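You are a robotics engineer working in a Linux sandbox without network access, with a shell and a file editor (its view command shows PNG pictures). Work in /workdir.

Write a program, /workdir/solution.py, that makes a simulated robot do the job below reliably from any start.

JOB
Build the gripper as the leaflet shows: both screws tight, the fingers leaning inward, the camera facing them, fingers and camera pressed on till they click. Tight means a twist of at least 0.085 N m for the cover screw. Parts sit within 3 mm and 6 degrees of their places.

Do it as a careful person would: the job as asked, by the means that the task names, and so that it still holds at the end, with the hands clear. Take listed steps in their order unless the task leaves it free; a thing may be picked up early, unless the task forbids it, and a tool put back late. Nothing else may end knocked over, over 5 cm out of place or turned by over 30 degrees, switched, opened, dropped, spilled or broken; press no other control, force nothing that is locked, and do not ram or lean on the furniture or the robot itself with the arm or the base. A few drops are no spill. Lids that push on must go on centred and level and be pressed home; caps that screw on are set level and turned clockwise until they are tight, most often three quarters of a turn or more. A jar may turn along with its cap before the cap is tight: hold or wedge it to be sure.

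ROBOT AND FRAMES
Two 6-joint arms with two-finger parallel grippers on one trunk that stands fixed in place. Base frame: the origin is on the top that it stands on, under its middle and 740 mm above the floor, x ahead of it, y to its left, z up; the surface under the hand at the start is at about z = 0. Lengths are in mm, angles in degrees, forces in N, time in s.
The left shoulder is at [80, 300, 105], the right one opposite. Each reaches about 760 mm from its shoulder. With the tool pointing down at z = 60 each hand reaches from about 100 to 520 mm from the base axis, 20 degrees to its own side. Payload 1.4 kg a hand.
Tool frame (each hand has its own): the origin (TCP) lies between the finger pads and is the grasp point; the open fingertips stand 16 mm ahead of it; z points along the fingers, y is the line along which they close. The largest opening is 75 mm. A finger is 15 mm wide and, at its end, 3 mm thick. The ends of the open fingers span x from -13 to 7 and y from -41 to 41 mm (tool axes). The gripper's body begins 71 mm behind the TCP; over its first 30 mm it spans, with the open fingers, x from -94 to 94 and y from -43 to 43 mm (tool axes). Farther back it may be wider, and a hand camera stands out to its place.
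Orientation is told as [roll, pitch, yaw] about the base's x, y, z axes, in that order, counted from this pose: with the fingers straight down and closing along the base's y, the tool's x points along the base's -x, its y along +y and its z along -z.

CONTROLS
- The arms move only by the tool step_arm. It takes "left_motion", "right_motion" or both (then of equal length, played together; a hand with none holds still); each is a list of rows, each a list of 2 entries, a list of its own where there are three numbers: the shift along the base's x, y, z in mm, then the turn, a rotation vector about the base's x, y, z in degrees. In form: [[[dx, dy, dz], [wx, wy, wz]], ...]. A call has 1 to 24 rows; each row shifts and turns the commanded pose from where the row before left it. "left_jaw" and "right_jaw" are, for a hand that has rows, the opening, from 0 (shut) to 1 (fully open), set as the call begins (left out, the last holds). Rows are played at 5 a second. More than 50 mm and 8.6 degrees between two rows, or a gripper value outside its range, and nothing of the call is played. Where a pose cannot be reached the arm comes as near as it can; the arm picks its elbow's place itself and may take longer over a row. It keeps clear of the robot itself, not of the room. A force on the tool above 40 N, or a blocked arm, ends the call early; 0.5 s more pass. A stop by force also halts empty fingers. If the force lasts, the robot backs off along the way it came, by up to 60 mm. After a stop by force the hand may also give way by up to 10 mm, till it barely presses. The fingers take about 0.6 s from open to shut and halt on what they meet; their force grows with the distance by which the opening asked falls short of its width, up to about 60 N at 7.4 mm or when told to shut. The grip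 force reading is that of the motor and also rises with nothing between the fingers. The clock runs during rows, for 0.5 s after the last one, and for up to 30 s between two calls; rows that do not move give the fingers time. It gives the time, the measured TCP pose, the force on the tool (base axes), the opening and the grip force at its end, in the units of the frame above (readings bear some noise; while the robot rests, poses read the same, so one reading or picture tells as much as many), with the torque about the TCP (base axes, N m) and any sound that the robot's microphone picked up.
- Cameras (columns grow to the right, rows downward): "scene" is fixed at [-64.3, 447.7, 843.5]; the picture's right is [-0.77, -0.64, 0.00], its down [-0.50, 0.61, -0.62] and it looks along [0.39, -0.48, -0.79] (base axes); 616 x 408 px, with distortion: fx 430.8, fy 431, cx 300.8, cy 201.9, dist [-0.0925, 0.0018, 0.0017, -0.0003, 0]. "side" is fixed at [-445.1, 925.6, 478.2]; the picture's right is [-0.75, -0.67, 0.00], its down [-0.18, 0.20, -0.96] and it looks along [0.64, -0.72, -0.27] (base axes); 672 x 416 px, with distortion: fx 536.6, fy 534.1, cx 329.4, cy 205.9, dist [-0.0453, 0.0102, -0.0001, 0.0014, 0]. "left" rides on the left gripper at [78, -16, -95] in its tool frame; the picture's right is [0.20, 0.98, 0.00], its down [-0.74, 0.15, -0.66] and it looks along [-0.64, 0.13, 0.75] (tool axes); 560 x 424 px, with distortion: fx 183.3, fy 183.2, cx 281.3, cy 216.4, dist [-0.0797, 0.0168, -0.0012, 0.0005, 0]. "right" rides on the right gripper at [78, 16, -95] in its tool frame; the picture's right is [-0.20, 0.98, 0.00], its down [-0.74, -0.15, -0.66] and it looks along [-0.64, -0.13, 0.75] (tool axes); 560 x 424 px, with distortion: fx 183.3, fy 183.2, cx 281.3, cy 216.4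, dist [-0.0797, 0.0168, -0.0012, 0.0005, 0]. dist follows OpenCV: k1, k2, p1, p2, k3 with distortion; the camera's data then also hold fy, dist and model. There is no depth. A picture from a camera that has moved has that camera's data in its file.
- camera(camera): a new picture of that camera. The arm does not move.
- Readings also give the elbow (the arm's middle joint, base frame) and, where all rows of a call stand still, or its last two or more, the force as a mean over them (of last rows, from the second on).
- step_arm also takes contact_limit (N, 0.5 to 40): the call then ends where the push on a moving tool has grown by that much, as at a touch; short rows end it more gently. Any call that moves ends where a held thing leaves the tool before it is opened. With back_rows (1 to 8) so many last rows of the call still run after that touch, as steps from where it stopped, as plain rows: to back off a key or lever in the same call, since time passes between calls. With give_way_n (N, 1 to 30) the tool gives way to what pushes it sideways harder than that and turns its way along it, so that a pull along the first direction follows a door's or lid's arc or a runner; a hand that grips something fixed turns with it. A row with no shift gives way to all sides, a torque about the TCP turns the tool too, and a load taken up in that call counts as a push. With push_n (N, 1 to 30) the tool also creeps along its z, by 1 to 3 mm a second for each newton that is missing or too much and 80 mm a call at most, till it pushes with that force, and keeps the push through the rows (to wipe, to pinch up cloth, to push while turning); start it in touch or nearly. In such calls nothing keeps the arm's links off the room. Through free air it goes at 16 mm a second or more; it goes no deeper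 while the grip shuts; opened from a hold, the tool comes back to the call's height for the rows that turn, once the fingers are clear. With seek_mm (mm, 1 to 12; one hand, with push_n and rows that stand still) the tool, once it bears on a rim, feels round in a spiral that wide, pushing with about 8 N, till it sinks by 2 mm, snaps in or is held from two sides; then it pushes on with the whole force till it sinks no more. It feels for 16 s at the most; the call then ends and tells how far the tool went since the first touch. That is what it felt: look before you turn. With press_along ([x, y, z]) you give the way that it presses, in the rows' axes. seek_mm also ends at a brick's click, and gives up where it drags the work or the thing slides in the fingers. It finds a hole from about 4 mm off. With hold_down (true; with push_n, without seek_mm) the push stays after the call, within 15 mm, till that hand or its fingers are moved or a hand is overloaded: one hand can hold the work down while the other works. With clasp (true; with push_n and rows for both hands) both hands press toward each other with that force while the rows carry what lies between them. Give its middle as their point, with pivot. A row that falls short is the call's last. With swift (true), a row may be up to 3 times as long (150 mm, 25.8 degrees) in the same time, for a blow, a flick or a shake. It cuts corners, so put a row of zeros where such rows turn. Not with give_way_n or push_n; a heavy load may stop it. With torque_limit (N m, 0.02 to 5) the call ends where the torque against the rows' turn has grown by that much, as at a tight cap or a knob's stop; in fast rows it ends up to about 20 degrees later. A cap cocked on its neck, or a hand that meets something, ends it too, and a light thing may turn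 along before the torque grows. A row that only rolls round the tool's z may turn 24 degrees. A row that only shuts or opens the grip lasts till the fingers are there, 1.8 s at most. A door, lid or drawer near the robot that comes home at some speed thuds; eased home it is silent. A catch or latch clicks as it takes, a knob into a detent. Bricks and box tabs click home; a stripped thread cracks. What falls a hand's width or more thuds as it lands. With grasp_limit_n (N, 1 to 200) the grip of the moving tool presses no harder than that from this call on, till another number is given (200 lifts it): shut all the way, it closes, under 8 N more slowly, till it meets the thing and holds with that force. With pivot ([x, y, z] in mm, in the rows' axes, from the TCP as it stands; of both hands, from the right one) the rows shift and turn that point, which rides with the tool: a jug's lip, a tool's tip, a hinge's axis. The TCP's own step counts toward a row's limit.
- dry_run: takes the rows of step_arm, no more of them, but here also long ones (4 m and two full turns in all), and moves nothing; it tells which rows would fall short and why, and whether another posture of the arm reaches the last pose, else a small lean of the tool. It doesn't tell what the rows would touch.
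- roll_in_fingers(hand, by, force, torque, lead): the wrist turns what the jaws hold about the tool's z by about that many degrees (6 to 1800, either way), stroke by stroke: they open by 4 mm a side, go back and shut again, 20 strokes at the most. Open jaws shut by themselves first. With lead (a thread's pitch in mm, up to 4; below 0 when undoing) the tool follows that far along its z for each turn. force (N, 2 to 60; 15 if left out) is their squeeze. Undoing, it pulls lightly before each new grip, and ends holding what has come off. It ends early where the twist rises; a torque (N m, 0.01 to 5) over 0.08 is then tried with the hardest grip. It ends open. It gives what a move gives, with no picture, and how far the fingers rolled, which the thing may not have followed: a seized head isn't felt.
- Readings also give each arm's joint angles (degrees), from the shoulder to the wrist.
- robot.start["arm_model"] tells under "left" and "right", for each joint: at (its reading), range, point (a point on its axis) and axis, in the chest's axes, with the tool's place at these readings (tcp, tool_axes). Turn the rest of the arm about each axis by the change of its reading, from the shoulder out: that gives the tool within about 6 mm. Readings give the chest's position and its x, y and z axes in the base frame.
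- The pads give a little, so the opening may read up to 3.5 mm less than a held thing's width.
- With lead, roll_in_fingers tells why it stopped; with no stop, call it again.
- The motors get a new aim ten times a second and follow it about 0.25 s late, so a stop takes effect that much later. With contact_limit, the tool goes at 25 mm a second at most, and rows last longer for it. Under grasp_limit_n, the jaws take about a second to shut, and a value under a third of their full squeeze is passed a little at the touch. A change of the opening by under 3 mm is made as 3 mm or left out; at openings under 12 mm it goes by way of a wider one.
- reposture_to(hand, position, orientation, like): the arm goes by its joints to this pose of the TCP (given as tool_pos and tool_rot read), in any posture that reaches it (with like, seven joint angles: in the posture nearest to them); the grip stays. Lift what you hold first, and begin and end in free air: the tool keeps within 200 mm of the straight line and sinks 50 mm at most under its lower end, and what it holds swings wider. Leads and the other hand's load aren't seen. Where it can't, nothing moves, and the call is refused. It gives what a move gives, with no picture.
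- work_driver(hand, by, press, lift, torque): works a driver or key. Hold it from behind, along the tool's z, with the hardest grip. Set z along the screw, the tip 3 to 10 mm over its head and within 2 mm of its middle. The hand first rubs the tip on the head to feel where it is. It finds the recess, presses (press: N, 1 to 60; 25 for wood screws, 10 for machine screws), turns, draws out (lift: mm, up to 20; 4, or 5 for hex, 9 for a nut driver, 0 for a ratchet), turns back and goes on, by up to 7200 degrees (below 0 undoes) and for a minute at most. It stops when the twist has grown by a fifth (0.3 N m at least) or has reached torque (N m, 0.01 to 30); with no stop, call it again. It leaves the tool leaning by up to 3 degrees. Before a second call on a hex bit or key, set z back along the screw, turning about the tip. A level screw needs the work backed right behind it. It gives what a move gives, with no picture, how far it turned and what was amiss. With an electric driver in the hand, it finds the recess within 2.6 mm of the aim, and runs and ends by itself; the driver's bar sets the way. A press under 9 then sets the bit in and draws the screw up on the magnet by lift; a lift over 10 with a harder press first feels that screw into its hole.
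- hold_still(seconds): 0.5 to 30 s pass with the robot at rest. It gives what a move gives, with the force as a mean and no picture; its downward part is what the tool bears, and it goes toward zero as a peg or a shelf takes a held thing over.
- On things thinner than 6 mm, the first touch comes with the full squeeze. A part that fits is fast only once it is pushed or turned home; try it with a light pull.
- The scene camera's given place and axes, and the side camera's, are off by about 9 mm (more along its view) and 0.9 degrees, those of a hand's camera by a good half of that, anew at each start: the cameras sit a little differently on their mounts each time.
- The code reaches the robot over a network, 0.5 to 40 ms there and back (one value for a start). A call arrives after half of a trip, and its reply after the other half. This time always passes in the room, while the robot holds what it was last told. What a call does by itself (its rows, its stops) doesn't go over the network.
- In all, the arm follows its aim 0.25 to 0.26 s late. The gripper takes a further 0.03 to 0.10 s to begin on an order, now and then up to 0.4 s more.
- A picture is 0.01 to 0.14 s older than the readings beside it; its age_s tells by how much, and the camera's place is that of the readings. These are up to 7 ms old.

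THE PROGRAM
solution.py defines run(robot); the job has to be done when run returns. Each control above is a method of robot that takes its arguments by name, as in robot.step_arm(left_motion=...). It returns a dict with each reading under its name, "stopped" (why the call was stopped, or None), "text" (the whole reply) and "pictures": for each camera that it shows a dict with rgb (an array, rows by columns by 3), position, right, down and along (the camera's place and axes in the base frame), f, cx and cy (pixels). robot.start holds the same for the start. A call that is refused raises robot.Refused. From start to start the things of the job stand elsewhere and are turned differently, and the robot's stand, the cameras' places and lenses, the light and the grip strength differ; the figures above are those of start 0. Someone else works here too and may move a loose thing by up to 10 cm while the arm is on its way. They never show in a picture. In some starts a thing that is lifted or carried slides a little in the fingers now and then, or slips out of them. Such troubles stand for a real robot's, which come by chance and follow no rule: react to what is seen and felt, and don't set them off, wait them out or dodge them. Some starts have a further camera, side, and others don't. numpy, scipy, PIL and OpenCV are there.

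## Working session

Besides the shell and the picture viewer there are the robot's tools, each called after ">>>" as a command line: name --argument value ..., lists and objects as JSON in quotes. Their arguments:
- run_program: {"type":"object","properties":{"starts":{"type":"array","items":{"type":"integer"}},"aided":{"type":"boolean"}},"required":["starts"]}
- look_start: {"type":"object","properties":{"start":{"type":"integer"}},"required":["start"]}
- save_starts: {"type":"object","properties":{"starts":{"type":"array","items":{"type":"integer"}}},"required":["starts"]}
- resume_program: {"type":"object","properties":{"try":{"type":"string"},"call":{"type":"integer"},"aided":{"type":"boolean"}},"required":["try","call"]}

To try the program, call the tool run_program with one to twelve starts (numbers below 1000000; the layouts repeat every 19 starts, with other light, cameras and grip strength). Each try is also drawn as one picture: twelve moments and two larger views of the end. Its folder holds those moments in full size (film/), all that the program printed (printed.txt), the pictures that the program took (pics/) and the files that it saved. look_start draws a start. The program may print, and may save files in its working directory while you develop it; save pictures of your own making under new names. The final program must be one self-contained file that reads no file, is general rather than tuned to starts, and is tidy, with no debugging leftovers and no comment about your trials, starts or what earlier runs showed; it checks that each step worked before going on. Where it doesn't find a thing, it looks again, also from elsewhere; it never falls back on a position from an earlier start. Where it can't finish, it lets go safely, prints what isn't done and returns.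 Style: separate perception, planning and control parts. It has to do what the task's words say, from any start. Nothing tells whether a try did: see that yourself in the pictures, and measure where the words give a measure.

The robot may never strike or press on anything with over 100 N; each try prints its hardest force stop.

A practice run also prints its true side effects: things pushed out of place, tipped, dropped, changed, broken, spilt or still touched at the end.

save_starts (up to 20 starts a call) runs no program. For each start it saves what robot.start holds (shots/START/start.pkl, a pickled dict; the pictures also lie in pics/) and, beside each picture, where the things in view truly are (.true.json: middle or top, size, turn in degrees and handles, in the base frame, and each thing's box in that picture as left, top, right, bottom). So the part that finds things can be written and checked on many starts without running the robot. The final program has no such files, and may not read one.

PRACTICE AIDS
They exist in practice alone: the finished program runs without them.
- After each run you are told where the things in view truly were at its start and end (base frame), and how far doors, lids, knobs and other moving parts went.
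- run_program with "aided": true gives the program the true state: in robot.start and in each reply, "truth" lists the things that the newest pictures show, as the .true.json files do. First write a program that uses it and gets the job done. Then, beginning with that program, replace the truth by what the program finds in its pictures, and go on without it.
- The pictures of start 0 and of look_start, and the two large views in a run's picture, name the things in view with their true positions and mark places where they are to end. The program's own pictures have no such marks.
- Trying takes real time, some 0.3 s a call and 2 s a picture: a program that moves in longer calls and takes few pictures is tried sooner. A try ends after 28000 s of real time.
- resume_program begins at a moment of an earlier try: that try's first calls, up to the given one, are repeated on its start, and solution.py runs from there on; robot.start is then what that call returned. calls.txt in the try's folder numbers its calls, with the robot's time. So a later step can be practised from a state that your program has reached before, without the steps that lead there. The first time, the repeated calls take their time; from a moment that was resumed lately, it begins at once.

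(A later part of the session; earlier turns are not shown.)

```bash
cd /workdir; cat src/i_plan.py src/j_control.py
```

```text
@dataclass
class Grip:
    """A way to take a standing part: the tool's heading on it, its width there, and the band that the pads cover."""
    yaw: float
    width: float
    low: float
    bite: float
    flat: bool = True
    lip: float = 0.0

    def fits(self, opening):
        """Whether jaws that have stopped at that opening can be holding the part."""
        return self.width - 4 < opening < self.width + 2

    def pose(self, pitch):
        """The tool's pose in the part's axes."""
        depths = np.linspace(15.5, -11, 54)
        rear = np.interp(-depths, -JAW_PROFILE[:, 0], JAW_PROFILE[:, 1])
        pad = np.array([[x, 0, z] for z, back in zip(depths, rear) for x in np.arange(JAW_FRONT, back, -0.5)])
        axes = tool_axes(self.yaw, pitch)
        pad = pad @ axes.T
        lowest = pad[:, 2].min()
        middle = pad[pad[:, 2] < lowest + self.bite].mean(0) + self.lip * axes[:, 0]
        return frame(axes, [-middle[0], -middle[1], self.low - lowest])


def across(low, bite, y=None, x=None):
    """The grips that close along a part's y or x, given its width that way."""
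    return [Grip(yaw, width, low, bite) for yaw, width in ((0, y), (180, y), (90, x), (-90, x)) if width]


def around(low, bite, width, step=30, lips=(0,)):
    return [Grip(yaw, width, low, bite, False, lip) for yaw in range(15, 375, step) for lip in lips]


SPARE = 9.0
PITCHES = (-20, -10, -4, 2, 10, 20, 30, 38)
GRIPS = {MOTOR: across(16, 11, 24.2, 40), PINION: around(1.6, 7.4, 27.4), RACK: across(13, 13, 12, 10),
         COVER: around(6, 9, 21.9), SCREW: around(12.8, 5, 9.9, 15, (0, 3)), FINGER: across(4, 14, 22.1),
         TIP: across(7, 14, 18, 14), POST: across(48, 18, 8, 14), CAMERA: across(12, 20, x=42)}


@dataclass(eq=False)
class Hold:
    """Which hand takes a part, and the tool's pose in the part's axes."""
    hand: str
    grip: Grip
    pose: np.ndarray
    liking: float


def holds_of(kind):
    """The holds in which the open hand keeps clear of the part itself."""
    part, holds = Boxes([(np.eye(4), *corners) for corners in kind.boxes]), []
    for grip, pitch in itertools.product(GRIPS[kind], PITCHES):
        pose = grip.pose(pitch)
        if part.gap(carried(pose[None], hand_balls(grip.width + SPARE, np.array([78, 0, -95])))).min() > 0.5:
            holds += [Hold(hand, grip, pose, 1 - abs(pitch - 12) / 80 - grip.lip / 15) for hand in HANDS]
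    return holds


HOLDS = {kind: holds_of(kind) for kind in GRIPS}


class Room:
    """All that one arm must keep clear of just now."""

    def __init__(self, scene, clutter, hand, postures, ignore=()):
        belief, other = scene.belief, HANDS[hand == "left"]
        self.arm, self.clutter, self.lens = belief.arm(hand), clutter, belief.mounts[hand][:3, 3]
        standing = [thing for thing in belief.things if not thing.hand and thing not in ignore]
        boxes = [(thing.pose, *corners) for thing in standing for corners in thing.kind.boxes]
        boxes += [(np.eye(4), *box(3000, 3000, -200, 0)), (np.eye(4), *box(130, 90, 0, 700, (-25, 0))),
                  (belief.arm(other).pose(postures[other]), [-105, -65, -230], [110, 65, 25])]
        self.boxes = Boxes(boxes)
        self.other = [belief.arm(other).foot, *belief.arm(other).links(postures[other])[1][0, 1:4]]
        self.load = [part_balls(thing.kind, thing.pose) for thing in belief.things if thing.hand == hand]

    def gap(self, postures, opening, loaded=False):
        """For each posture, how far the arm keeps from everything."""
        tools, points, _ = self.arm.links(postures)
        hand = carried(tools, np.vstack([hand_balls(opening, self.lens)] + self.load * loaded))
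        forearm = np.stack([points[:, 2] + (points[:, 3] - points[:, 2]) * t for t in (0.4, 0.6, 0.8, 1)] + [points[:, 4]], 1)
        balls = np.concatenate([hand, np.pad(forearm, ((0, 0), (0, 0), (0, 1)), constant_values=48)], 1)
        gap = self.boxes.gap(balls).min(1)
        if self.clutter:
            gap = np.minimum(gap, self.clutter.gap(balls).min(1) + 5)
        foot = np.broadcast_to(self.arm.foot, points[:, 1].shape)
        links = [(hand, foot, points[:, 1], 52), (hand, points[:, 1], points[:, 2], 42)]
        links += [(balls, a[None], b[None], 62) for a, b in zip(self.other, self.other[1:])]
        return np.minimum.reduce([gap] + [gap_to_segment(*link).min(1) - radius for *link, radius in links])

    def free(self, a, b, opening, margin):
        """Whether the way between two postures is clear; near its ends it may be as tight as they are."""
        postures = np.linspace(a, b, int(np.abs(a - b).max() / 1.5) + 2)
        gap = self.gap(postures, opening, True)
        places = self.arm.links(postures)[0][:, :3, 3]
        needed = [gap[k] - 1 + 0.15 * norm(places - places[k], axis=1) for k in (0, -1)]
        return (gap > np.minimum(margin, np.minimum(*needed))).all()

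    def lowest(self, posture):
        balls = carried(self.arm.links(posture)[0], np.vstack([JAW_BALLS] + self.load))
        return (balls[..., 2] - balls[..., 3]).min()

    def raised(self, posture, by):
        """A posture that holds the hand higher, or as nearly so as the joints allow."""
        goal, room = self.arm.solve(shift([0, 0, by]) @ self.arm.pose(posture), posture)
        if room[0] > 2:
            return goal[0]
        return np.clip(posture - np.array([0, 0.12, 0.07, 0, 0, 0]) * by, self.arm.low + 2, self.arm.high - 2)

    def path(self, start, goal, opening):
        """Postures that lead from start to goal, or None."""
        heights = sorted(itertools.product((0, 25, 60, 100, 150), repeat=2), key=sum)
        near = np.abs(goal - start).max() < 12
        for margin, floor in ((22, 0 if near else 70), (10, 0)):
            sides = []
            for end in (start, goal):
                tops = {by: self.raised(end, by) if by else end for by in (0, 25, 60, 100, 150)}
                sides.append({by: top for by, top in tops.items() if self.lowest(top) > floor and (
                    not by or self.gap(top, opening, True)[0] > margin and self.free(end, top, opening, margin))})
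            ways = [(sides[0][a], sides[1][b]) for a, b in heights if a in sides[0] and b in sides[1]]
            for first, last in ways:
                if self.free(first, last, opening, margin):
                    return [first, last, goal]
            for (first, last), lifted in itertools.product(ways[::-1][:3], (HIGH, HIGHER, FAR)):
                over = [np.r_[end[0], lifted, end[5]] for end in (first, last)]
                way = [first, *over, last]
                if self.gap(over, opening, True).min() > margin and all(
                        self.free(a, b, opening, margin) for a, b in zip(way, way[1:])):
                    return way + [goal]
        return None


HIGHER, HIGH, FAR = [-7.7, 98.2, 81.5, 90], [7.9, 82.6, 79.5, 90], [16.9, 69.6, 75.5, 90]
PARKED = np.array([-15, *HIGHER, 0])
SURVEY = np.array([[turn, *bends, twist] for bends, turn, twist in (
    (HIGH, 5, 0), (FAR, 20, -85), (FAR, 25, 100), (HIGH, 50, 50), (HIGH, 50, -40), (HIGHER, 35, 112),
    (HIGHER, 30, 0), (HIGHER, -10, -100), (HIGHER, -10, 60), (HIGHER, -30, 0))])


@dataclass
class Move:
    """A thing is taken in a hold, to the wanted place of that number or else to a spot on the table."""
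    merit: float
    thing: Thing
    hold: Hold
    place: int = None
    spot: np.ndarray = None


class Planner:
    """Chooses holds and ways for carrying a part from where it stands to where it is wanted."""
    STROKE_STEP = 7.5

    def __init__(self, scene, postures):
        self.scene, self.postures, self.clutter = scene, postures, None
        self.doubts = {}

    def room(self, hand):
        return Room(self.scene, self.clutter, hand, self.postures)

    def free_room(self, hand, ignore=()):
        """The room that the arm has once the other stands aside."""
        return Room(self.scene, self.clutter, hand, dict.fromkeys(HANDS, PARKED), ignore)

    def merits(self, thing, poses, rise, wanted=None):
        """How well each hold can take or leave the thing at each of the poses; below zero it cannot."""
        holds = HOLDS[thing.kind]
        merits, groups = np.full((len(holds), len(poses)), -1.0), {}
        for k, hold in enumerate(holds):
            if wanted is None or wanted[k]:
                groups.setdefault((hold.hand, hold.grip.width), []).append(k)
        for (hand, width), rows in groups.items():
            room = self.free_room(hand, [thing])
            tools = np.array([pose @ holds[k].pose for k in rows for pose in poses])
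            _, first, same = np.unique(tools.round(2).reshape(-1, 16) + 0.0, axis=0, return_index=True, return_inverse=True)
            merit, tools = np.ones(len(first)), tools[first]
            for up in (rise, 0, 8, rise / 2):
                alive = np.flatnonzero(merit > 0)
                postures, spare = room.arm.solve(shift([0, 0, up]) @ tools[alive])
                good, gap = spare > 2.5, np.full(len(spare), -1.0)
                if good.any():
                    gap[good] = room.gap(postures[good], width + SPARE)
                worth = np.where(gap > -0.6, np.minimum(0.25 + gap / 3, 1) * np.minimum(0.2 + spare / 12, 1), -1)
                merit[alive] = np.minimum(merit[alive], worth)
            merits[rows] = merit[same].reshape(len(rows), -1)
        return merits.T * [hold.liking * self.doubts.get((thing, hold), 1) for hold in holds]

    def tried(self, move):
        """Should the thing have to be taken again, other holds come first."""
        for hold in HOLDS[move.thing.kind]:
            if hold.hand == move.hold.hand:
                unlike = norm(rotvec(hold.pose[:3, :3].T @ move.hold.pose[:3, :3]))
                self.doubts[move.thing, hold] = self.doubts.get((move.thing, hold), 1) * (0.5 + 0.5 * ramp(unlike, 0, 40))

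    def spots(self, thing):
        """Free places on the table to set a thing down, those that both hands reach well first."""
        places = np.array(list(itertools.product(range(150, 480, 40), range(-360, 361, 40), [30])), float)
        here = self.scene.belief.located(thing, self.postures)[0][:3, 3]
        balls = np.c_[places, np.full(len(places), thing.kind.shape.radius)]
        gap = np.minimum(self.scene.boxes(thing).gap(balls), self.clutter.gap(balls))
        cost = norm(places[:, :2] - [260, 0], axis=1) + 0.3 * norm(places - here, axis=1) - 3 * np.minimum(gap, 60)
        return [places[k, :2] for k in np.argsort(cost) if gap[k] > 15]

    def standings(self, thing, spot):
        return [upright(*spot, 0, yaw) @ shift(-thing.kind.shape.middle * [1, 1, 0]) for yaw in range(0, 360, 30)]

    def resting_place(self, thing, hold):
        """A pose on the table in which a held thing can be left."""
        wanted = [other is hold for other in HOLDS[thing.kind]]
        for spot in self.spots(thing):
            poses = self.standings(thing, spot)
            merits = self.merits(thing, poses, approach(thing.kind), wanted).max(1)
            if merits.max() > 0.1 * self.doubts.get((thing, hold), 1):
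                return poses[merits.argmax()]
        raise Trouble(f"there is no room to set the {thing.kind.name} down")

    def choose(self, things, places, rise):
        """The best way to bring one of the things toward one of the places: straight there, or to a spot for a new hold."""
        kind = things[0].kind
        taking = np.array([self.merits(thing, [thing.pose], approach(kind))[0] for thing in things])
        leaving = self.merits(things[0], places, rise)
        merits = np.minimum(taking[:, None], leaving)
        which, where, how = np.unravel_index(merits.argmax(), merits.shape)
        best = Move(merits.max(), things[which], HOLDS[kind][how], where)
        leaving = leaving.max(0)
        for thing, take in zip(things, taking):
            for spot in self.spots(thing)[::2][:12]:
                if best.merit >= 0.33 * min(take.max(), leaving.max()):
                    break
                poses = self.standings(thing, spot)
                there = self.merits(thing, poses, approach(kind), (take > 0) | (leaving > 0))
                merits = 0.4 * np.minimum(np.minimum(take, there), np.minimum(there, leaving).max(1, keepdims=True))
                where, how = np.unravel_index(merits.argmax(), merits.shape)
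                if merits.max() > best.merit:
                    best = Move(merits.max(), thing, HOLDS[kind][how], spot=poses[where])
        return best

    def hiding_places(self, near):
        """Patches of the table to look at for a missing thing, and from how many sides."""
        housing = self.scene.housing.pose
        if near is not None:
            yield ring(disc(90, near[:2]), 10), 3
            yield from ((ring(disc(60, place), 10), 2) for place in disc(220, near[:2], 5))
        for x, y, length, width in ((0, 55, 130, 40), (0, -50, 130, 30), (78, 0, 25, 90), (-78, 0, 25, 90)):
            yield apply(housing, ring(oblong(length, width, 10, (x, y)), 15)), 2
        for x, y in itertools.product((470, 310, 150), range(-400, 401, 160)):
            yield ring(disc(120, (x, y)), 10), 2

    def viewpoints(self, points, but=None, backs=(60, 90, 130)):
        """Hands and tool poses that show the points from near by, the best first and the next from other sides."""
        middle, found = points.mean(0), []
        stands = itertools.product(range(0, 360, 30), (5, 20, 35), backs)
        tools = np.array([frame(tool_axes(yaw, pitch), middle) @ shift([0, 0, -back]) for yaw, pitch, back in stands])
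        for hand in HANDS:
            room = self.free_room(hand)
            postures, spare = room.arm.solve(tools)
            for tool in tools[(spare > 3) & (room.gap(postures, 45) > 12)]:
                eye = apply(tool, room.lens)
                found.append([self.scene.bared(eye, points, but).mean() / norm(eye - middle), unit(eye - middle), hand, tool])
        while found:
            _, side, hand, tool = found.pop(int(np.argmax([view[0] for view in found])))
            yield hand, tool
            for view in found:
                view[0] *= 0.3 + 0.7 * ramp(norm(view[1] - side), 0, 0.8)

    def stroke(self, screw, place):
        """The hand that can turn a screw farthest in one go, and its poses on the way, clockwise."""
        headings, best = np.arange(360, 0, -self.STROKE_STEP), (None, [])
        tools = np.array([place @ Grip(heading, 9.9, 14.4, 4).pose(0) for heading in headings])
        for hand in HANDS:
            room = self.free_room(hand, [screw])
            postures, spare = room.arm.solve(tools)
            good = (spare > 4) & (room.gap(postures, 21) > -0.5)
            high = room.arm.solve(shift([0, 0, 25]) @ tools)[1] > 2
            for first in np.flatnonzero(good & high):
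                rows = list(itertools.takewhile(lambda k: good[k], np.roll(np.arange(len(good)), -first)[:24]))
                while rows and not high[rows[-1]]:
                    rows.pop()
                if len(rows) > len(best[1]):
                    best = hand, tools[rows]
        return best


def approach(kind):
    """From how far above its hold a part is first looked at."""
    return max(kind.shape.high[2] - GRIPS[kind][0].low + 12, 30)


# ----------------------------------------------------------------------------
# Control
# ----------------------------------------------------------------------------

FULL_OPENING = 75.0
STILL = [[0.0, 0.0, 0.0], [0.0, 0.0, 0.0]]


class Trouble(Exception):
    """A step did not work out."""


class Lost(Trouble):
    """A thing of that kind has to be looked for, first around that place if one is known."""

    def __init__(self, message, kind, place):
        super().__init__(message)
        self.kind, self.place = kind, place


class Rig:
    """The robot's newest readings, and its cameras."""

    def __init__(self, robot, belief):
        self.robot, self.belief = robot, belief
        self.postures, self.openings = {}, {}
        self.note(robot.start)

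    def note(self, reading):
        self.reading = reading
        for hand in HANDS:
            self.postures[hand] = self.belief.posture(reading, hand)
            self.openings[hand] = reading[hand + "_opening"]

    def picture(self, hand, reply=None):
        reply = reply or self.robot.camera(camera=hand)
        picture = Picture(reply["pictures"][hand], hand, dict(self.postures), dict(self.openings))
        self.belief.moved(hand, picture.postures[hand])
        self.belief.aim(picture)
        return picture


class Arm:
    """Moves one arm by its joints, and makes up for their softness and friction."""
    STIFFNESS = np.radians([80, 80, 80, 10, 10, 10])
    FRICTION = np.array([0.2, 0.34, 0.32, 0.27, 0.28, 0.22])

    def __init__(self, rig, hand):
        self.rig, self.hand, self.chain = rig, hand, rig.belief.chains[hand]
        self.aim, self.sounds = self.posture, []
        self.sag, self.sag_doubt = np.zeros(6), 0.1
        self.stiff = False

    @property
    def posture(self):
        return self.rig.postures[self.hand]

    @property
    def opening(self):
        return self.rig.openings[self.hand]

    @property
    def true(self):
        return self.rig.belief.arm(self.hand)

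    @property
    def pose(self):
        return self.true.pose(self.posture)

    @property
    def force(self):
        reading = self.rig.reading
        return np.array(reading.get(self.hand + "_mean force", reading[self.hand + "_contact_force"]))

    def play(self, aims, rest=0, opening=None, **options):
        """Plays one row for each aim, and some still ones; tells whether a torque limit ended them."""
        aims = [self.aim, *aims]
        aims = aims[:1] + [aim for a, b in zip(aims, aims[1:]) for aim in np.linspace(a, b, self.rows_for(a, b) + 1)[1:]]
        aims += aims[-1:] * rest
        if opening is not None:
            options[self.hand + "_jaw"] = float(np.clip(opening / FULL_OPENING, 0, 1))
        for first in range(0, len(aims) - 1, 24):
            batch = aims[first:first + 25]
            poses = self.chain.links(batch)[0]
            rows = [[(b[:3, 3] - a[:3, 3]).round(5).tolist(), rotvec(b[:3, :3] @ a[:3, :3].T).round(5).tolist()]
                    for a, b in zip(poses, poses[1:])]
            try:
                reply = self.rig.robot.step_arm(**{self.hand + "_motion": rows}, **options)
            except self.rig.robot.Refused as refusal:
                raise Trouble(f"the {self.hand} arm refused a move: {refusal}") from refusal
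            self.rig.note(reply)
            self.sounds += [sound for sound in ("snap", "click") if sound in str(reply.get("heard"))]
            stopped = reply["stopped"] or next((key for key in reply if "out of reach" in key), None)
            if stopped:
                self.aim, self.sag_doubt = self.posture, 0.3
                if "torque" in stopped:
                    return True
                raise Trouble(f"the {self.hand} arm fell short: {stopped}")
            self.aim = batch[-1]
        return False

    def rows_for(self, start, goal):
        a, b = self.chain.links([start, goal])[0]
        return int(max(norm(b[:3, 3] - a[:3, 3]) / 48, norm(rotvec(b[:3, :3] @ a[:3, :3].T)) / 8.4)) + 1

    def eased(self, start, goal, pace):
        """Aims from start to goal that begin and end gently and go at most pace mm a row."""
        poses = self.chain.links(np.linspace(start, goal, 13))[0]
        length = max(max(norm(b[:3, 3] - a[:3, 3]) / pace, norm(rotvec(b[:3, :3] @ a[:3, :3].T)) / 8)
                     for a, b in zip(poses, poses[1:])) * 12
        if length < 1:
            return [goal] * bool(length > 1e-6)
        count = int(length) + 3
        steps = np.minimum(np.minimum(np.arange(count) + 0.7, count - np.arange(count) - 0.3), 2)
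        return list(start + (goal - start) * (np.cumsum(steps) / steps.sum())[:, None])

    def drag(self, lead):
        """How far friction keeps the joints behind an aim that led them by so much."""
        return self.FRICTION * np.tanh(lead / 0.5)

    def learn_sag(self, before):
        """Notes where the joints hang in free air, after a move from that posture."""
        self.sag_doubt += 0.001 + (0.02 * norm(self.posture - before)) ** 2
        gain = self.sag_doubt / (self.sag_doubt + 0.025)
        self.sag = self.sag + gain * (self.aim - self.posture - self.drag(self.aim - self.sag - before) - self.sag)
        self.sag_doubt *= 1 - gain

    def aim_for(self, posture, start):
        """The aim that brings the joints from start to that posture in free air."""
        lead = posture - start
        for _ in range(4):
            lead = posture - start + self.drag(lead)
        return start + self.sag + lead

    def travel(self, path, opening=None, pace=40):
        stops = [self.posture]
        for posture in path:
            if np.abs(posture - stops[-1]).max() > 1e-3:
                stops.append(posture)
        ends = [self.aim] + [self.aim_for(b, a) for a, b in zip(stops, stops[1:])]
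        self.play([aim for a, b in zip(ends, ends[1:]) for aim in self.eased(a, b, pace)], 1, opening)
        self.learn_sag(stops[max(len(stops) - 2, 0)])

    def solve(self, goal):
        (posture,), (room,) = self.true.solve(goal, self.posture)
        if room < 0.3:
            raise Trouble(f"the {self.hand} arm cannot reach that far")
        return posture

    def toward(self, goal):
        """One move toward a pose in free air."""
        before = self.posture
        aims = self.eased(self.aim, self.aim_for(self.solve(goal), before), 12)
        self.play(aims, int(not aims))
        self.learn_sag(before)

    def miss(self, goal, point):
        """By how much a point of the tool, and the tool's axes, fall short of a goal."""
        pose = self.pose
        return np.r_[apply(goal, point) - apply(pose, point), rotvec(goal[:3, :3] @ pose[:3, :3].T)]

    def settle(self, goal, within=1.0, point=(0, 0, 10), tries=6):
        """Moves toward a pose again and again, until a point of the tool lies close to where it should."""
        for _ in range(tries):
            self.toward(goal)
            miss = self.miss(goal, point)
            if norm(miss[:2]) < within and abs(miss[2]) < max(within, 0.8) and norm(miss[3:]) < 0.6 + 0.3 * within:
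                return True
        return False

    def strain(self, force, point, torque=(0, 0, 0)):
        """How far the joints' aims must lead them for the tool to exert a force at a point."""
        rates = self.true.rates(self.posture, point)
        return (np.degrees(rates[:, :3]) @ force / 1000 + rates[:, 3:] @ torque) / self.STIFFNESS

    def slide(self, poses, rest=1, **options):
        """Leads the tool through poses, one a row, without minding whether it can follow."""
        postures, room = self.true.solve(poses, self.posture)
        if room.min() < 0:
            raise Trouble(f"the {self.hand} arm cannot reach that far")
        lead = self.aim_for(postures[-1], self.posture) - postures[-1]
        return self.play(list(postures + lead), rest, **options)

    def rise(self, height):
        """Goes straight up, gently at first, and no farther than the joints allow."""
        start = self.pose
        poses = np.array([shift([0, 0, height * share]) @ start for share in (0.07, 0.17, 0.33, 0.53, 0.75, 0.92, 1)])
        poses = poses[self.true.solve(poses, self.posture)[1] > 0.5]
        if len(poses):
            self.slide(poses)

    def twist_through(self, tools):
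        """Turns what the jaws hold through these poses; tells up to which one, and the torque (N m) that then held against it."""
        stopped = self.slide(tools[1:len(tools) - 4 * self.stiff], 0, torque_limit=0.2)
        reached = int(np.argmax((tools[:, :3, :3] * self.pose[:3, :3]).sum((1, 2))))
        self.stiff = stopped or self.rig.reading[self.hand + "_moment"][2] > 0.12
        if not self.stiff or reached + 4 >= len(tools):
            return reached, 0.0
        twists = []
        for reached in range(reached + 1, reached + 5):
            self.slide(tools[reached:reached + 1], 0)
            twists.append(self.rig.reading[self.hand + "_moment"][2])
        log("twists", reached, twists)
        return reached, np.mean(twists[1:])

    def push(self, pose, force, point, rest=2, pace=6):
        """Holds the tool at a pose and presses downward at a point of it."""
        aim = self.solve(pose) + self.sag + self.strain(-force * EZ, apply(pose, point))
        self.play(self.eased(self.aim, aim, pace), rest)

    def relax(self):
        """Ends all pushing where the tool stands."""
        self.play(self.eased(self.aim, self.posture + self.sag, 10), 1)

    def jaws(self, opening, rows=2, **options):
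        self.play([], rows, opening, **options)
        return self.opening
```

```bash
cd /workdir; cat src/k_job.py dev/env.py dev/harness.py
```

```text
# ----------------------------------------------------------------------------
# The job
# ----------------------------------------------------------------------------

LOOSE_KINDS = (HOLDER, COVER, RACK, CAMERA, TIP, PINION, MOTOR, FINGER, SCREW)
THREAD = 6.0
SEARCH = np.array([0.55 * np.sqrt(max(k - 2, 0)) * np.array([np.cos(2.4 * k), np.sin(2.4 * k)]) for k in range(18)])


@dataclass(eq=False)
class Seat:
    """Where a part belongs on the one under it.

    On its way there it can catch on ledges so many mm higher, and it takes a shove (N) to pass them.
    It is pressed home with up to push (N), or else let go drop mm higher.
    """
    name: str
    kind: Kind
    under: "Seat"
    pose: np.ndarray
    ledges: tuple
    shove: float = 0.0
    push: float = 8.0
    clicks: bool = False
    drop: float = 0.0
    thing: Thing = None

    def place(self, turn=0):
        return self.under.thing.pose @ self.pose @ upright(0, 0, 0, turn)


def leaflet(housing):
    """The seats, in the order of the leaflet."""
    base = Seat("housing", HOUSING, None, np.eye(4), (), thing=housing)
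    motor = Seat("motor", MOTOR, base, shift([0, 0, 24.3]), (27.7,), push=0, drop=13)
    pinion = Seat("pinion", PINION, motor, shift([0, 0, 28]), (10,))
    racks = [Seat(f"{which} slide", RACK, base, upright(x, 0, TRAY, turn), (10.5,))
             for which, x, turn in (("first", 36, 0), ("second", -36, 180))]
    cover = Seat("cover", COVER, base, shift([0, 0, RIM]), (17.5, 4))
    screws = [Seat(f"{which} screw", SCREW, base, shift([0, y, LID - 12 + THREAD]), (6,), push=4)
              for which, y in (("first", 32), ("second", -32))]
    fingers = [Seat(rack.name.replace("slide", "finger"), FINGER, rack, shift([0, 0, 15.5]), (12,), push=34, clicks=True)
               for rack in racks]
    tips = [Seat(finger.name + "tip", TIP, finger, shift([-19, 0, 46]), (12,), shove=12, push=20) for finger in fingers]
    post = Seat("camera post", POST, base, shift([0, 53, 32.2]), (20,))
    camera = Seat("camera", CAMERA, post, shift([0, 0, 74.8]), (10,), push=34, clicks=True)
    return [motor, pinion, *racks, cover, *screws, *fingers, *tips, post, camera]


class Handler:
    """Looks for parts, takes them and sets them down."""

    def __init__(self, robot):
        self.scene = Scene(robot.start)
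        self.belief = self.scene.belief
        self.rig = Rig(robot, self.belief)
        self.arms = {hand: Arm(self.rig, hand) for hand in HANDS}
        self.planner = Planner(self.scene, self.rig.postures)
        self.move = None

    def survey(self):
        """Looks over the whole table with each hand in turn."""
        for hand, arm in self.arms.items():
            self.scene.pictures.append(self.rig.picture(hand, self.rig.robot.start))
            self.scene.see_own_hand(self.scene.pictures[-1])
            arm.travel([arm.solve(shift([-48, 0, 56]) @ turned_about(arm.pose[:3, 3], [0, -8, 0]) @ arm.pose)], 10)
            arm.travel([PARKED])
        for hand, arm in self.arms.items():
            for posture in SURVEY:
                arm.travel([posture])
                self.scene.pictures.append(self.rig.picture(hand))
            self.scene.see_own_hand(self.scene.pictures[-1])
            arm.travel([PARKED])

    def take_stock(self):
        if not self.scene.locate_housing():
            raise Trouble("the housing is not to be seen")
        for kind in LOOSE_KINDS:
            self.scene.search(kind, self.scene.pictures)
        self.scene.find_post(self.scene.pictures)
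        self.planner.clutter = Clutter(self.scene)
        for kind in LOOSE_KINDS:
            if len(self.scene.all(kind)) < kind.count:
                self.hunt(kind)

    def hunt(self, kind, near=None):
        """Looks for missing things of a kind: around where one was last known to be, then everywhere."""
        pictures = []
        for points, count in self.planner.hiding_places(near):
            for hand, tool in itertools.islice(self.planner.viewpoints(points, backs=(110, 150)), count):
                self.go(self.arms[hand], tool, 10)
                self.look(hand, self.scene.housing)
                pictures.append(self.picture)
            self.scene.search(kind, pictures[-8:])
            log("hunt", kind.name, points.mean(0), len(pictures), self.scene.debug)
            if len(self.scene.all(kind)) == kind.count:
                return

    def look(self, hand, *things):
        """Takes a picture and follows the things in it; tells whether it showed the last one."""
        self.picture = self.rig.picture(hand)
        fits = [self.scene.follow(thing, self.picture) for thing in things]
        self.fits = [f and round(f.agreement, 2) for f in fits]  # dev
        return bool(fits[-1])

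    def inspect(self, thing, times=1):
        """Looks at a thing from near by, from several sides if need be; tells whether it is where it should be."""
        seen = 0
        for hand, tool in itertools.islice(self.planner.viewpoints(thing.points, thing), times + 1):
            self.go(self.arms[hand], tool, 45)
            seen += self.look(hand, self.scene.housing, thing)
            log("inspect", thing.kind.name, hand, self.fits)
            snap(self, [thing])
            if seen == times:
                break
        return seen > 0

    def lose(self, thing, why):
        place = self.belief.located(thing, self.rig.postures)[0][:3, 3]
        self.belief.things.remove(thing)
        return Lost(f"the {thing.kind.name} {why}", thing.kind, place)

    def go(self, arm, goal, opening=None):
        """Brings the hand to a pose by a clear way, the other arm standing aside."""
        for other in self.arms.values():
            if other is not arm:
                self.park(other)
        (posture,), (room,) = arm.true.solve(goal)
        if room < 1:
            raise Trouble(f"the {arm.hand} arm cannot reach that far")
        self.reach(arm, posture, opening)

    def park(self, arm):
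        if np.abs(arm.posture - PARKED).max() > 5:
            self.reach(arm, PARKED)

    def reach(self, arm, posture, opening=None):
        path = self.planner.room(arm.hand).path(arm.posture, posture, max(opening or 0, arm.opening))
        if path is None:
            raise Trouble(f"no clear way for the {arm.hand} arm")
        arm.travel(path, opening)

    def pick(self, move):
        thing, hold, hand = move.thing, move.hold, move.hold.hand
        arm, housing, rise = self.arms[hand], self.scene.housing, approach(thing.kind)

        def above(height):
            return shift([0, 0, height]) @ thing.pose @ hold.pose

        self.belief.loosen(thing, spread(2, 2, 0, 0, 0, 3))
        hidden = self.scene.bared(apply(above(rise), self.belief.mounts[hand][:3, 3]), thing.points, thing).mean() < 0.6
        if hidden and not self.inspect(thing, 2):
            raise self.lose(thing, "is not where it was")
        self.go(arm, above(rise), hold.grip.width + SPARE)
        seen = self.look(hand, housing, thing) or hidden
        log("over", self.fits, hidden, truth_of(self, thing))
        snap(self, [thing])
        if not seen:
            if not self.inspect(thing, 2):
                raise self.lose(thing, "is not where it was")
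            self.go(arm, above(rise), hold.grip.width + SPARE)
            self.look(hand, housing, thing)
        arm.settle(above(12), 2)
        self.look(hand, housing, thing)
        arm.settle(above(3), 1.2)
        arm.settle(above(0), 0.8)
        self.look(hand, housing, thing)
        if not hold.grip.fits(arm.jaws(0, 4)):
            log("missed", arm.opening, truth_of(self, thing))
            arm.jaws(hold.grip.width + SPARE, 3)
            arm.rise(rise)
            raise self.lose(thing, "was not between the fingers")
        self.belief.hand_over(thing, hand, self.rig.postures)
        self.belief.clamp(thing, hold)
        self.move = move
        arm.rise(30)
        self.look(hand, thing)
        log("lifted", as_step(hold.pose @ thing.pose), self.fits, arm.opening, truth_of(self, thing))

    def let_go(self, arm, thing):
        self.belief.hand_over(thing, None, self.rig.postures)
        self.move = None
        arm.jaws(arm.opening + SPARE, 3)
        arm.rise(approach(thing.kind))

    def set_down(self, arm, thing, spot):
        def goal(height):
            return shift([0, 0, height]) @ spot @ inv(thing.pose)

        self.go(arm, goal(25))
        self.look(arm.hand, self.scene.housing, thing)
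        arm.settle(goal(4), 2, thing.pose[:3, 3])
        arm.slide([goal(height) for height in np.linspace(3, -4, 8)], 2)
        log("set down", as_step(inv(spot) @ arm.pose @ thing.pose), arm.force)
        arm.relax()
        self.let_go(arm, thing)
        self.belief.reset(thing, upright(*thing.pose[:2, 3], 0, yaw_of(thing.pose)), spread(1.5, 1.5, 0.1, 0.1, 0.1, 2))
        self.look(arm.hand, thing)
        snap(self, [thing])

    def empty_hands(self):
        """Sets down what a hand still holds."""
        if self.move:
            thing, hold = self.move.thing, self.move.hold
            arm = self.arms[hold.hand]
            if not hold.grip.fits(arm.jaws(0)):
                self.move = None
                raise self.lose(thing, "slipped out of the fingers")
            arm.rise(30)
            self.set_down(arm, thing, self.planner.resting_place(thing, hold))


class Builder(Handler):
    """Fits the parts, one seat after the other."""

    def __init__(self, robot):
        super().__init__(robot)
        self.seats, self.done = [], []

    def build(self):
        if not self.seats:
            self.survey()
            checkpoint(self, "survey")
            self.take_stock()
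            self.seats = leaflet(self.scene.housing)
            checkpoint(self, "stock")
        for seat in self.seats:
            if seat.name in self.done:  # dev
                continue  # dev
            self.persist(self.fit, seat)
            if seat.kind is SCREW:
                self.persist(self.tighten, seat)
            self.done.append(seat.name)
            checkpoint(self, seat.name.replace(" ", ""))

    def persist(self, step, seat):
        """Tries a step until it has worked, clearing up after each failure."""
        lost = None
        for _ in range(12):
            try:
                self.empty_hands()
                if lost:
                    self.hunt(lost.kind, lost.place)
                    lost = None
                return step(seat)
            except Trouble as trouble:
                print(f"{seat.name}: {trouble}")
                lost = trouble if isinstance(trouble, Lost) else lost
        raise Trouble(f"the {seat.name} could not be fitted")

    def fit(self, seat):
        """Brings a part to its seat, by way of a spot on the table if it needs another hold."""
        turns = np.arange(0, 360, seat.kind.period or 30)
        for _ in range(5):
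            things = [thing for thing in self.scene.all(seat.kind) if not thing.fitted]
            if not things:
                raise Lost(f"no {seat.kind.name} is in sight", seat.kind, None)
            places = [seat.place(turn) @ shift([0, 0, seat.drop]) for turn in turns]
            move = self.planner.choose(things, places, seat.ledges[0] - seat.drop + 12)
            log(seat.name, move.merit, move.hold.hand, move.hold.grip, move.hold.liking, move.place, move.spot is not None and as_step(move.spot))
            if move.merit < 0:
                raise Trouble("no hand can take it there")
            arm = self.arms[move.hold.hand]
            self.planner.tried(move)
            self.pick(move)
            if move.spot is None:
                self.insert(arm, move.thing, seat, turns[move.place])
                return self.release(arm, move.thing, seat, turns[move.place])
            self.set_down(arm, move.thing, move.spot)
        raise Trouble("no hold leads to the seat")

    def insert(self, arm, thing, seat, turn):
        """Lowers a held part past each ledge, lifting it and trying a little aside where it catches, and presses it home."""
        marks = list(dict.fromkeys([self.scene.housing, seat.under.thing, thing]))

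        def goal(height, aside=(0, 0)):
            return seat.place(turn) @ shift([*aside, height]) @ inv(thing.pose)

        def offset():
            return (inv(seat.place(turn)) @ arm.pose @ thing.pose)[:3, 3]

        def press(force):
            arm.push(goal(offset()[2], offset()[:2] / 2), force, thing.pose[:3, 3])

        self.go(arm, goal(seat.ledges[0] + 12))
        self.look(arm.hand, *marks)
        log("arrived", self.fits, offset(), arm.opening, truth_of(self, thing))
        arm.sounds.clear()
        for ledge in seat.ledges:
            drift = np.zeros(2)
            for aside in SEARCH:
                arm.settle(goal(ledge + 2.5, aside - drift), 0.7, thing.pose[:3, 3])
                self.look(arm.hand, *marks)
                snap(self, marks[::-1]) if not aside.any() else 0
                arm.slide([goal(ledge + height, aside - drift) for height in np.linspace(1.5, -7, 9)], 2)
                drift += 0.4 * (offset()[:2] - aside)
                if seat.shove:
                    press(seat.shove)
                log("tried", self.fits, aside, offset(), arm.force)
                if offset()[2] < ledge - min(3, 0.55 * ledge) - 0.17 * seat.shove:
                    break
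            else:
                raise Trouble("it does not go in")
        aside = offset()[:2] / 2
        arm.slide([goal(height, aside) for height in np.linspace(offset()[2] - 3, seat.drop - (not seat.drop), 6)], 2)
        for force in np.linspace(0, seat.push, int(seat.push / 4) + 1)[1:]:
            if seat.clicks and arm.sounds:
                break
            press(force)
        log("pushed", seat.push and force, offset(), arm.force, arm.sounds)
        arm.relax()
        log("relaxed", offset(), arm.force)
        if seat.clicks and not arm.sounds:
            raise Trouble("it does not click")

    def release(self, arm, thing, seat, turn):
        """Lets go of a part in its seat, and makes sure that it sits there."""
        self.let_go(arm, thing)
        thing.pose = thing.pose @ shift([0, 0, -seat.drop])
        self.belief.loosen(thing, spread(2, 2, 2, 2, 2, 2))
        self.belief.assume(partial(self.belief.relative, thing, seat.under.thing, self.rig.postures),
                           seat.pose @ upright(0, 0, 0, turn), [0.5, 0.5, 1.5, 0.5, 0.5, 1])
        thing.fitted = True
        seen = self.look(arm.hand, self.scene.housing, thing) or self.inspect(thing)
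        off = as_step(inv(seat.place(turn)) @ thing.pose)
        log("left", self.fits, off, truth_of(self, thing))
        snap(self, [thing, seat.under.thing])
        if not seen:
            raise self.lose(thing, "is not in its seat")
        if norm(off[:3]) > 2.7:
            thing.fitted = False
            raise Trouble("it does not sit right")
        seat.thing = thing

    def tighten(self, seat):
        """Turns a screw down with the fingers until it twists back hard."""
        housing, screw, home = seat.under.thing, seat.thing, seat.pose @ shift([0, 0, -THREAD])
        hand, tools = self.planner.stroke(screw, housing.pose @ home)
        if len(tools) < 6:
            raise Trouble("there is no room to turn it")
        arm, stroke, turned = self.arms[hand], inv(housing.pose) @ tools, 0.0
        self.go(arm, shift([0, 0, 25]) @ tools[0], 20)
        self.look(hand, housing, screw)
        tools = housing.pose @ stroke
        while turned < 360 * THREAD + 1200:
            arm.settle(tools[0], 1.2)
            arm.jaws(0, 4)
            reached, twist = arm.twist_through(shift([0, 0, -3 * (turned < 300)]) @ tools)
            turned += max(reached, 3) * Planner.STROKE_STEP
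            arm.relax()
            arm.jaws(20)
            if twist > 0.14:
                break
            arm.slide(tools[reached::-1], 0)
        log("turned", hand, len(tools), turned, twist, arm.sounds)
        arm.rise(25)
        self.belief.loosen(screw, spread(0.2, 0.2, 3, 0.1, 0.1, 1))
        screw.pose = housing.pose @ home @ shift([0, 0, max(THREAD - turned / 360, 0) / 2])
        seen = self.look(hand, housing, screw) or self.inspect(screw)
        height = (inv(housing.pose @ home) @ screw.pose)[2, 3]
        log("tight", self.fits, height, truth_of(self, screw))
        snap(self, [screw, housing])
        if twist <= 0.14 or not seen or height > 1.8:
            raise Trouble("it is not tight yet")

    def withdraw(self):
        """Leaves both hands empty and clear of everything."""
        for step in (self.empty_hands, *(partial(self.park, arm) for arm in self.arms.values())):
            try:
                step()
            except Trouble as trouble:
                print(trouble)


def run(robot):
    builder = Builder(robot)
    try:
        builder.build()
    except Trouble as trouble:
        left = [seat.name for seat in builder.seats if seat.name not in builder.done]
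        print(f"Not finished, as {trouble}. Still to do: {', '.join(left) or 'everything'}.")
    else:
        print("The gripper is built.")
    builder.withdraw()
import glob as _g
for _f in sorted(_g.glob('/workdir/src/*.py'))+['/workdir/dev/harness.py']: exec(compile(open(_f).read(),_f,'exec'))
TRUE_NAME={'motor':'gripper motor','pinion':'drive pinion','toothed slide':'toothed slide','finger':'gripper finger','fingertip':'fingertip','screw':'cover screw','camera':'wrist camera','cover':'slotted cover','camera post':'camera post','tool holder':'tool holder','key':'t-handle hex key'}
def true_pose(kind,t):
    return upright(*t['centre'][:2],t['foot_top_z'][0],t['yaw'])@shift(-kind.shape.middle*[1,1,0])
def all_truth(D):
    T={}
    for L in [D['start'].get('truth')]+[e.get('truth') for e in D['log']]:
        for t in L or []: T[(t['name'],tuple(t['centre']))]=t
    return list(T.values())
"dev harness: exec'd after the src files"
import pickle,time,os,json,sys
np.set_printoptions(suppress=True,linewidth=170,precision=2)
class Spy:
    "counts calls, keeps truth"
    def __init__(s,robot,n=0): s._r=robot; s.n=n; s.start=robot.start; s.Refused=robot.Refused; s.truth=None; s.all=[(0,robot.start.get('truth') or [])] if robot.start else []
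    def __getattr__(s,k):
        f=getattr(s._r,k)
        def g(**a):
            r=f(**a); s.n+=1
            odd={k:v for k,v in r.items() if v and not k.startswith(('left_','right_','left joints','right joints','chest','text','truth','time_s','pictures','taken'))}
            if odd: print('  !',s.n,odd)
            if r.get('truth'):
                s.truth=r['truth']; s.all.append((s.n,r['truth']))
            return r
        return g
def _shared():
    S={k:v for k,v in globals().items() if isinstance(v,(Kind,type)) and k[0].isalpha() and getattr(v,'__module__',None)==Kind.__module__}
    return S
class _P(pickle.Pickler):
    def persistent_id(s,o):
        if isinstance(o,Spy): return 'robot'
        if isinstance(o,(Kind,type)):
            for k,v in s.sh.items():
                if v is o: return k
    def reducer_override(s,o):
        if isinstance(o,Picture):
            d=dict(o.__dict__); d['rgb']=d['rgb'].astype(np.uint8); d['_maps']={}
            return object.__new__,(Picture,),d
        return NotImplemented
class _U(pickle.Unpickler):
    def persistent_load(s,k): return s.robot if k=='robot' else globals()[k]
def _set(self,d): self.__dict__.update(d); self.rgb=self.rgb.astype(np.float32)
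Picture.__setstate__=_set
def save(o,name):
    with open(name,'wb') as f: p=_P(f); p.sh=_shared(); p.dump(o)
def load(name,robot=None):
    with open(name,'rb') as f: u=_U(f); u.robot=robot; return u.load()
def checkpoint(b,name):
    n=b.rig.robot.n; b.truths=b.rig.robot.all if name in('survey','stock') else None; save((n,b),f'ck_{name}.pkl'); print(f'== {name}: call {n}, t={b.rig.reading["time_s"]}')
def resume(robot,path):
    spy=Spy(robot); spy.n,b=load(path,spy)
    if hasattr(b,'seats'):
        old={s.name:s.thing for s in b.seats}; b.seats=leaflet(b.scene.all(HOUSING)[0])
        for s in b.seats: s.thing=old.get(s.name)
    return b
def overlay(b,picture,things,centre=None,half=45,size=450,draw=True):
    "zoomed crop with believed outlines"
    B=b.belief; B.aim(picture)
    c=apply(B.seen(things[0],picture)[0],things[0].kind.shape.middle) if centre is None else apply(picture.view,centre)
    uv=picture.project(c); r=half*picture.focal[0]/c[2]; k=size/(2*r)
    M=np.array([[k,0,size/2-k*uv[0]],[0,k,size/2-k*uv[1]]])
    im=cv2.warpAffine((255*(picture.rgb/255)**.7).astype(np.uint8),M,(size,size),flags=cv2.INTER_CUBIC)
    for i,t in enumerate(things if draw else []):
        o=Outline(picture,t.kind.shape,B.seen(t,picture)[0],b.scene.occluders(picture,t))
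        for p in o.pixel@M[:,:2].T+M[:,2]: cv2.circle(im,tuple(np.round(p*8).astype(int)),6,[(255,0,0),(0,255,0),(255,255,0),(255,0,255)][i%4],-1,cv2.LINE_AA,3)
    return im
def sheet(ims,cols,out='/tmp/a.png'):
    h=max(i.shape[0] for i in ims); w=max(i.shape[1] for i in ims); W=np.zeros((-(-len(ims)//cols)*h,cols*w,3),np.uint8)
    for k,i in enumerate(ims): W[k//cols*h:k//cols*h+i.shape[0],k%cols*w:k%cols*w+i.shape[1]]=i
    cv2.imwrite(out,W[...,::-1])
def sd(b,thing,other):
    p,s=b.belief.relative(thing,other,b.rig.postures); return np.sqrt(np.diag(s@b.belief.cov@s.T))
def _f(x):
    if isinstance(x,(float,np.floating)): return f'{x:.2f}'
    if isinstance(x,np.ndarray): return '['+' '.join(_f(v) for v in x)+']'
    if isinstance(x,(list,tuple)): return '('+','.join(_f(v) for v in x)+')'
    return str(x)
def log(*a): print(*map(_f,a),flush=True)
SNAPS=[]
def snap(b,things,half=None):
    SNAPS.append(overlay(b,b.picture,things,half=half or things[0].kind.shape.radius+15,size=330))
    k=(len(SNAPS)-1)//12; sheet(SNAPS[12*k:],4,f'ov{k}.png')
def truly(b,kind):
    H=upright(*b.scene.all(HOUSING)[0].pose[:2,3],0,yaw_of(b.scene.all(HOUSING)[0].pose))
    log('truth',[(as_step(inv(H)@true_pose(kind,t))[[0,1,2,5]],{k:v for k,v in t.items() if k not in('name','centre','yaw','size','foot_top_z','box')}) for t in b.rig.robot.truth or [] if t['name']==TRUE_NAME[kind.name]])

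def truth_of(b,thing):
    "true minus believed middle (base axes), yaw, tilt true/believed"
    P=b.belief.located(thing,b.rig.postures)[0]; c=apply(P,thing.kind.shape.middle)
    T=[t for t in b.rig.robot.truth or [] if t['name']==TRUE_NAME[thing.kind.name]]
    if not T: return 'T-'
    t=min(T,key=lambda t:norm(np.array(t['centre'])-c)); d=np.array(t['centre'])-c
    dy=wrap(t['yaw']-yaw_of(P),thing.kind.period) if thing.kind.period else 0
    return f"T[{d[0]:.1f} {d[1]:.1f} {d[2]:.1f} y{dy:.0f} t{t['tilt']}/{angle_between(P[:3,2],EZ):.0f}]"
```

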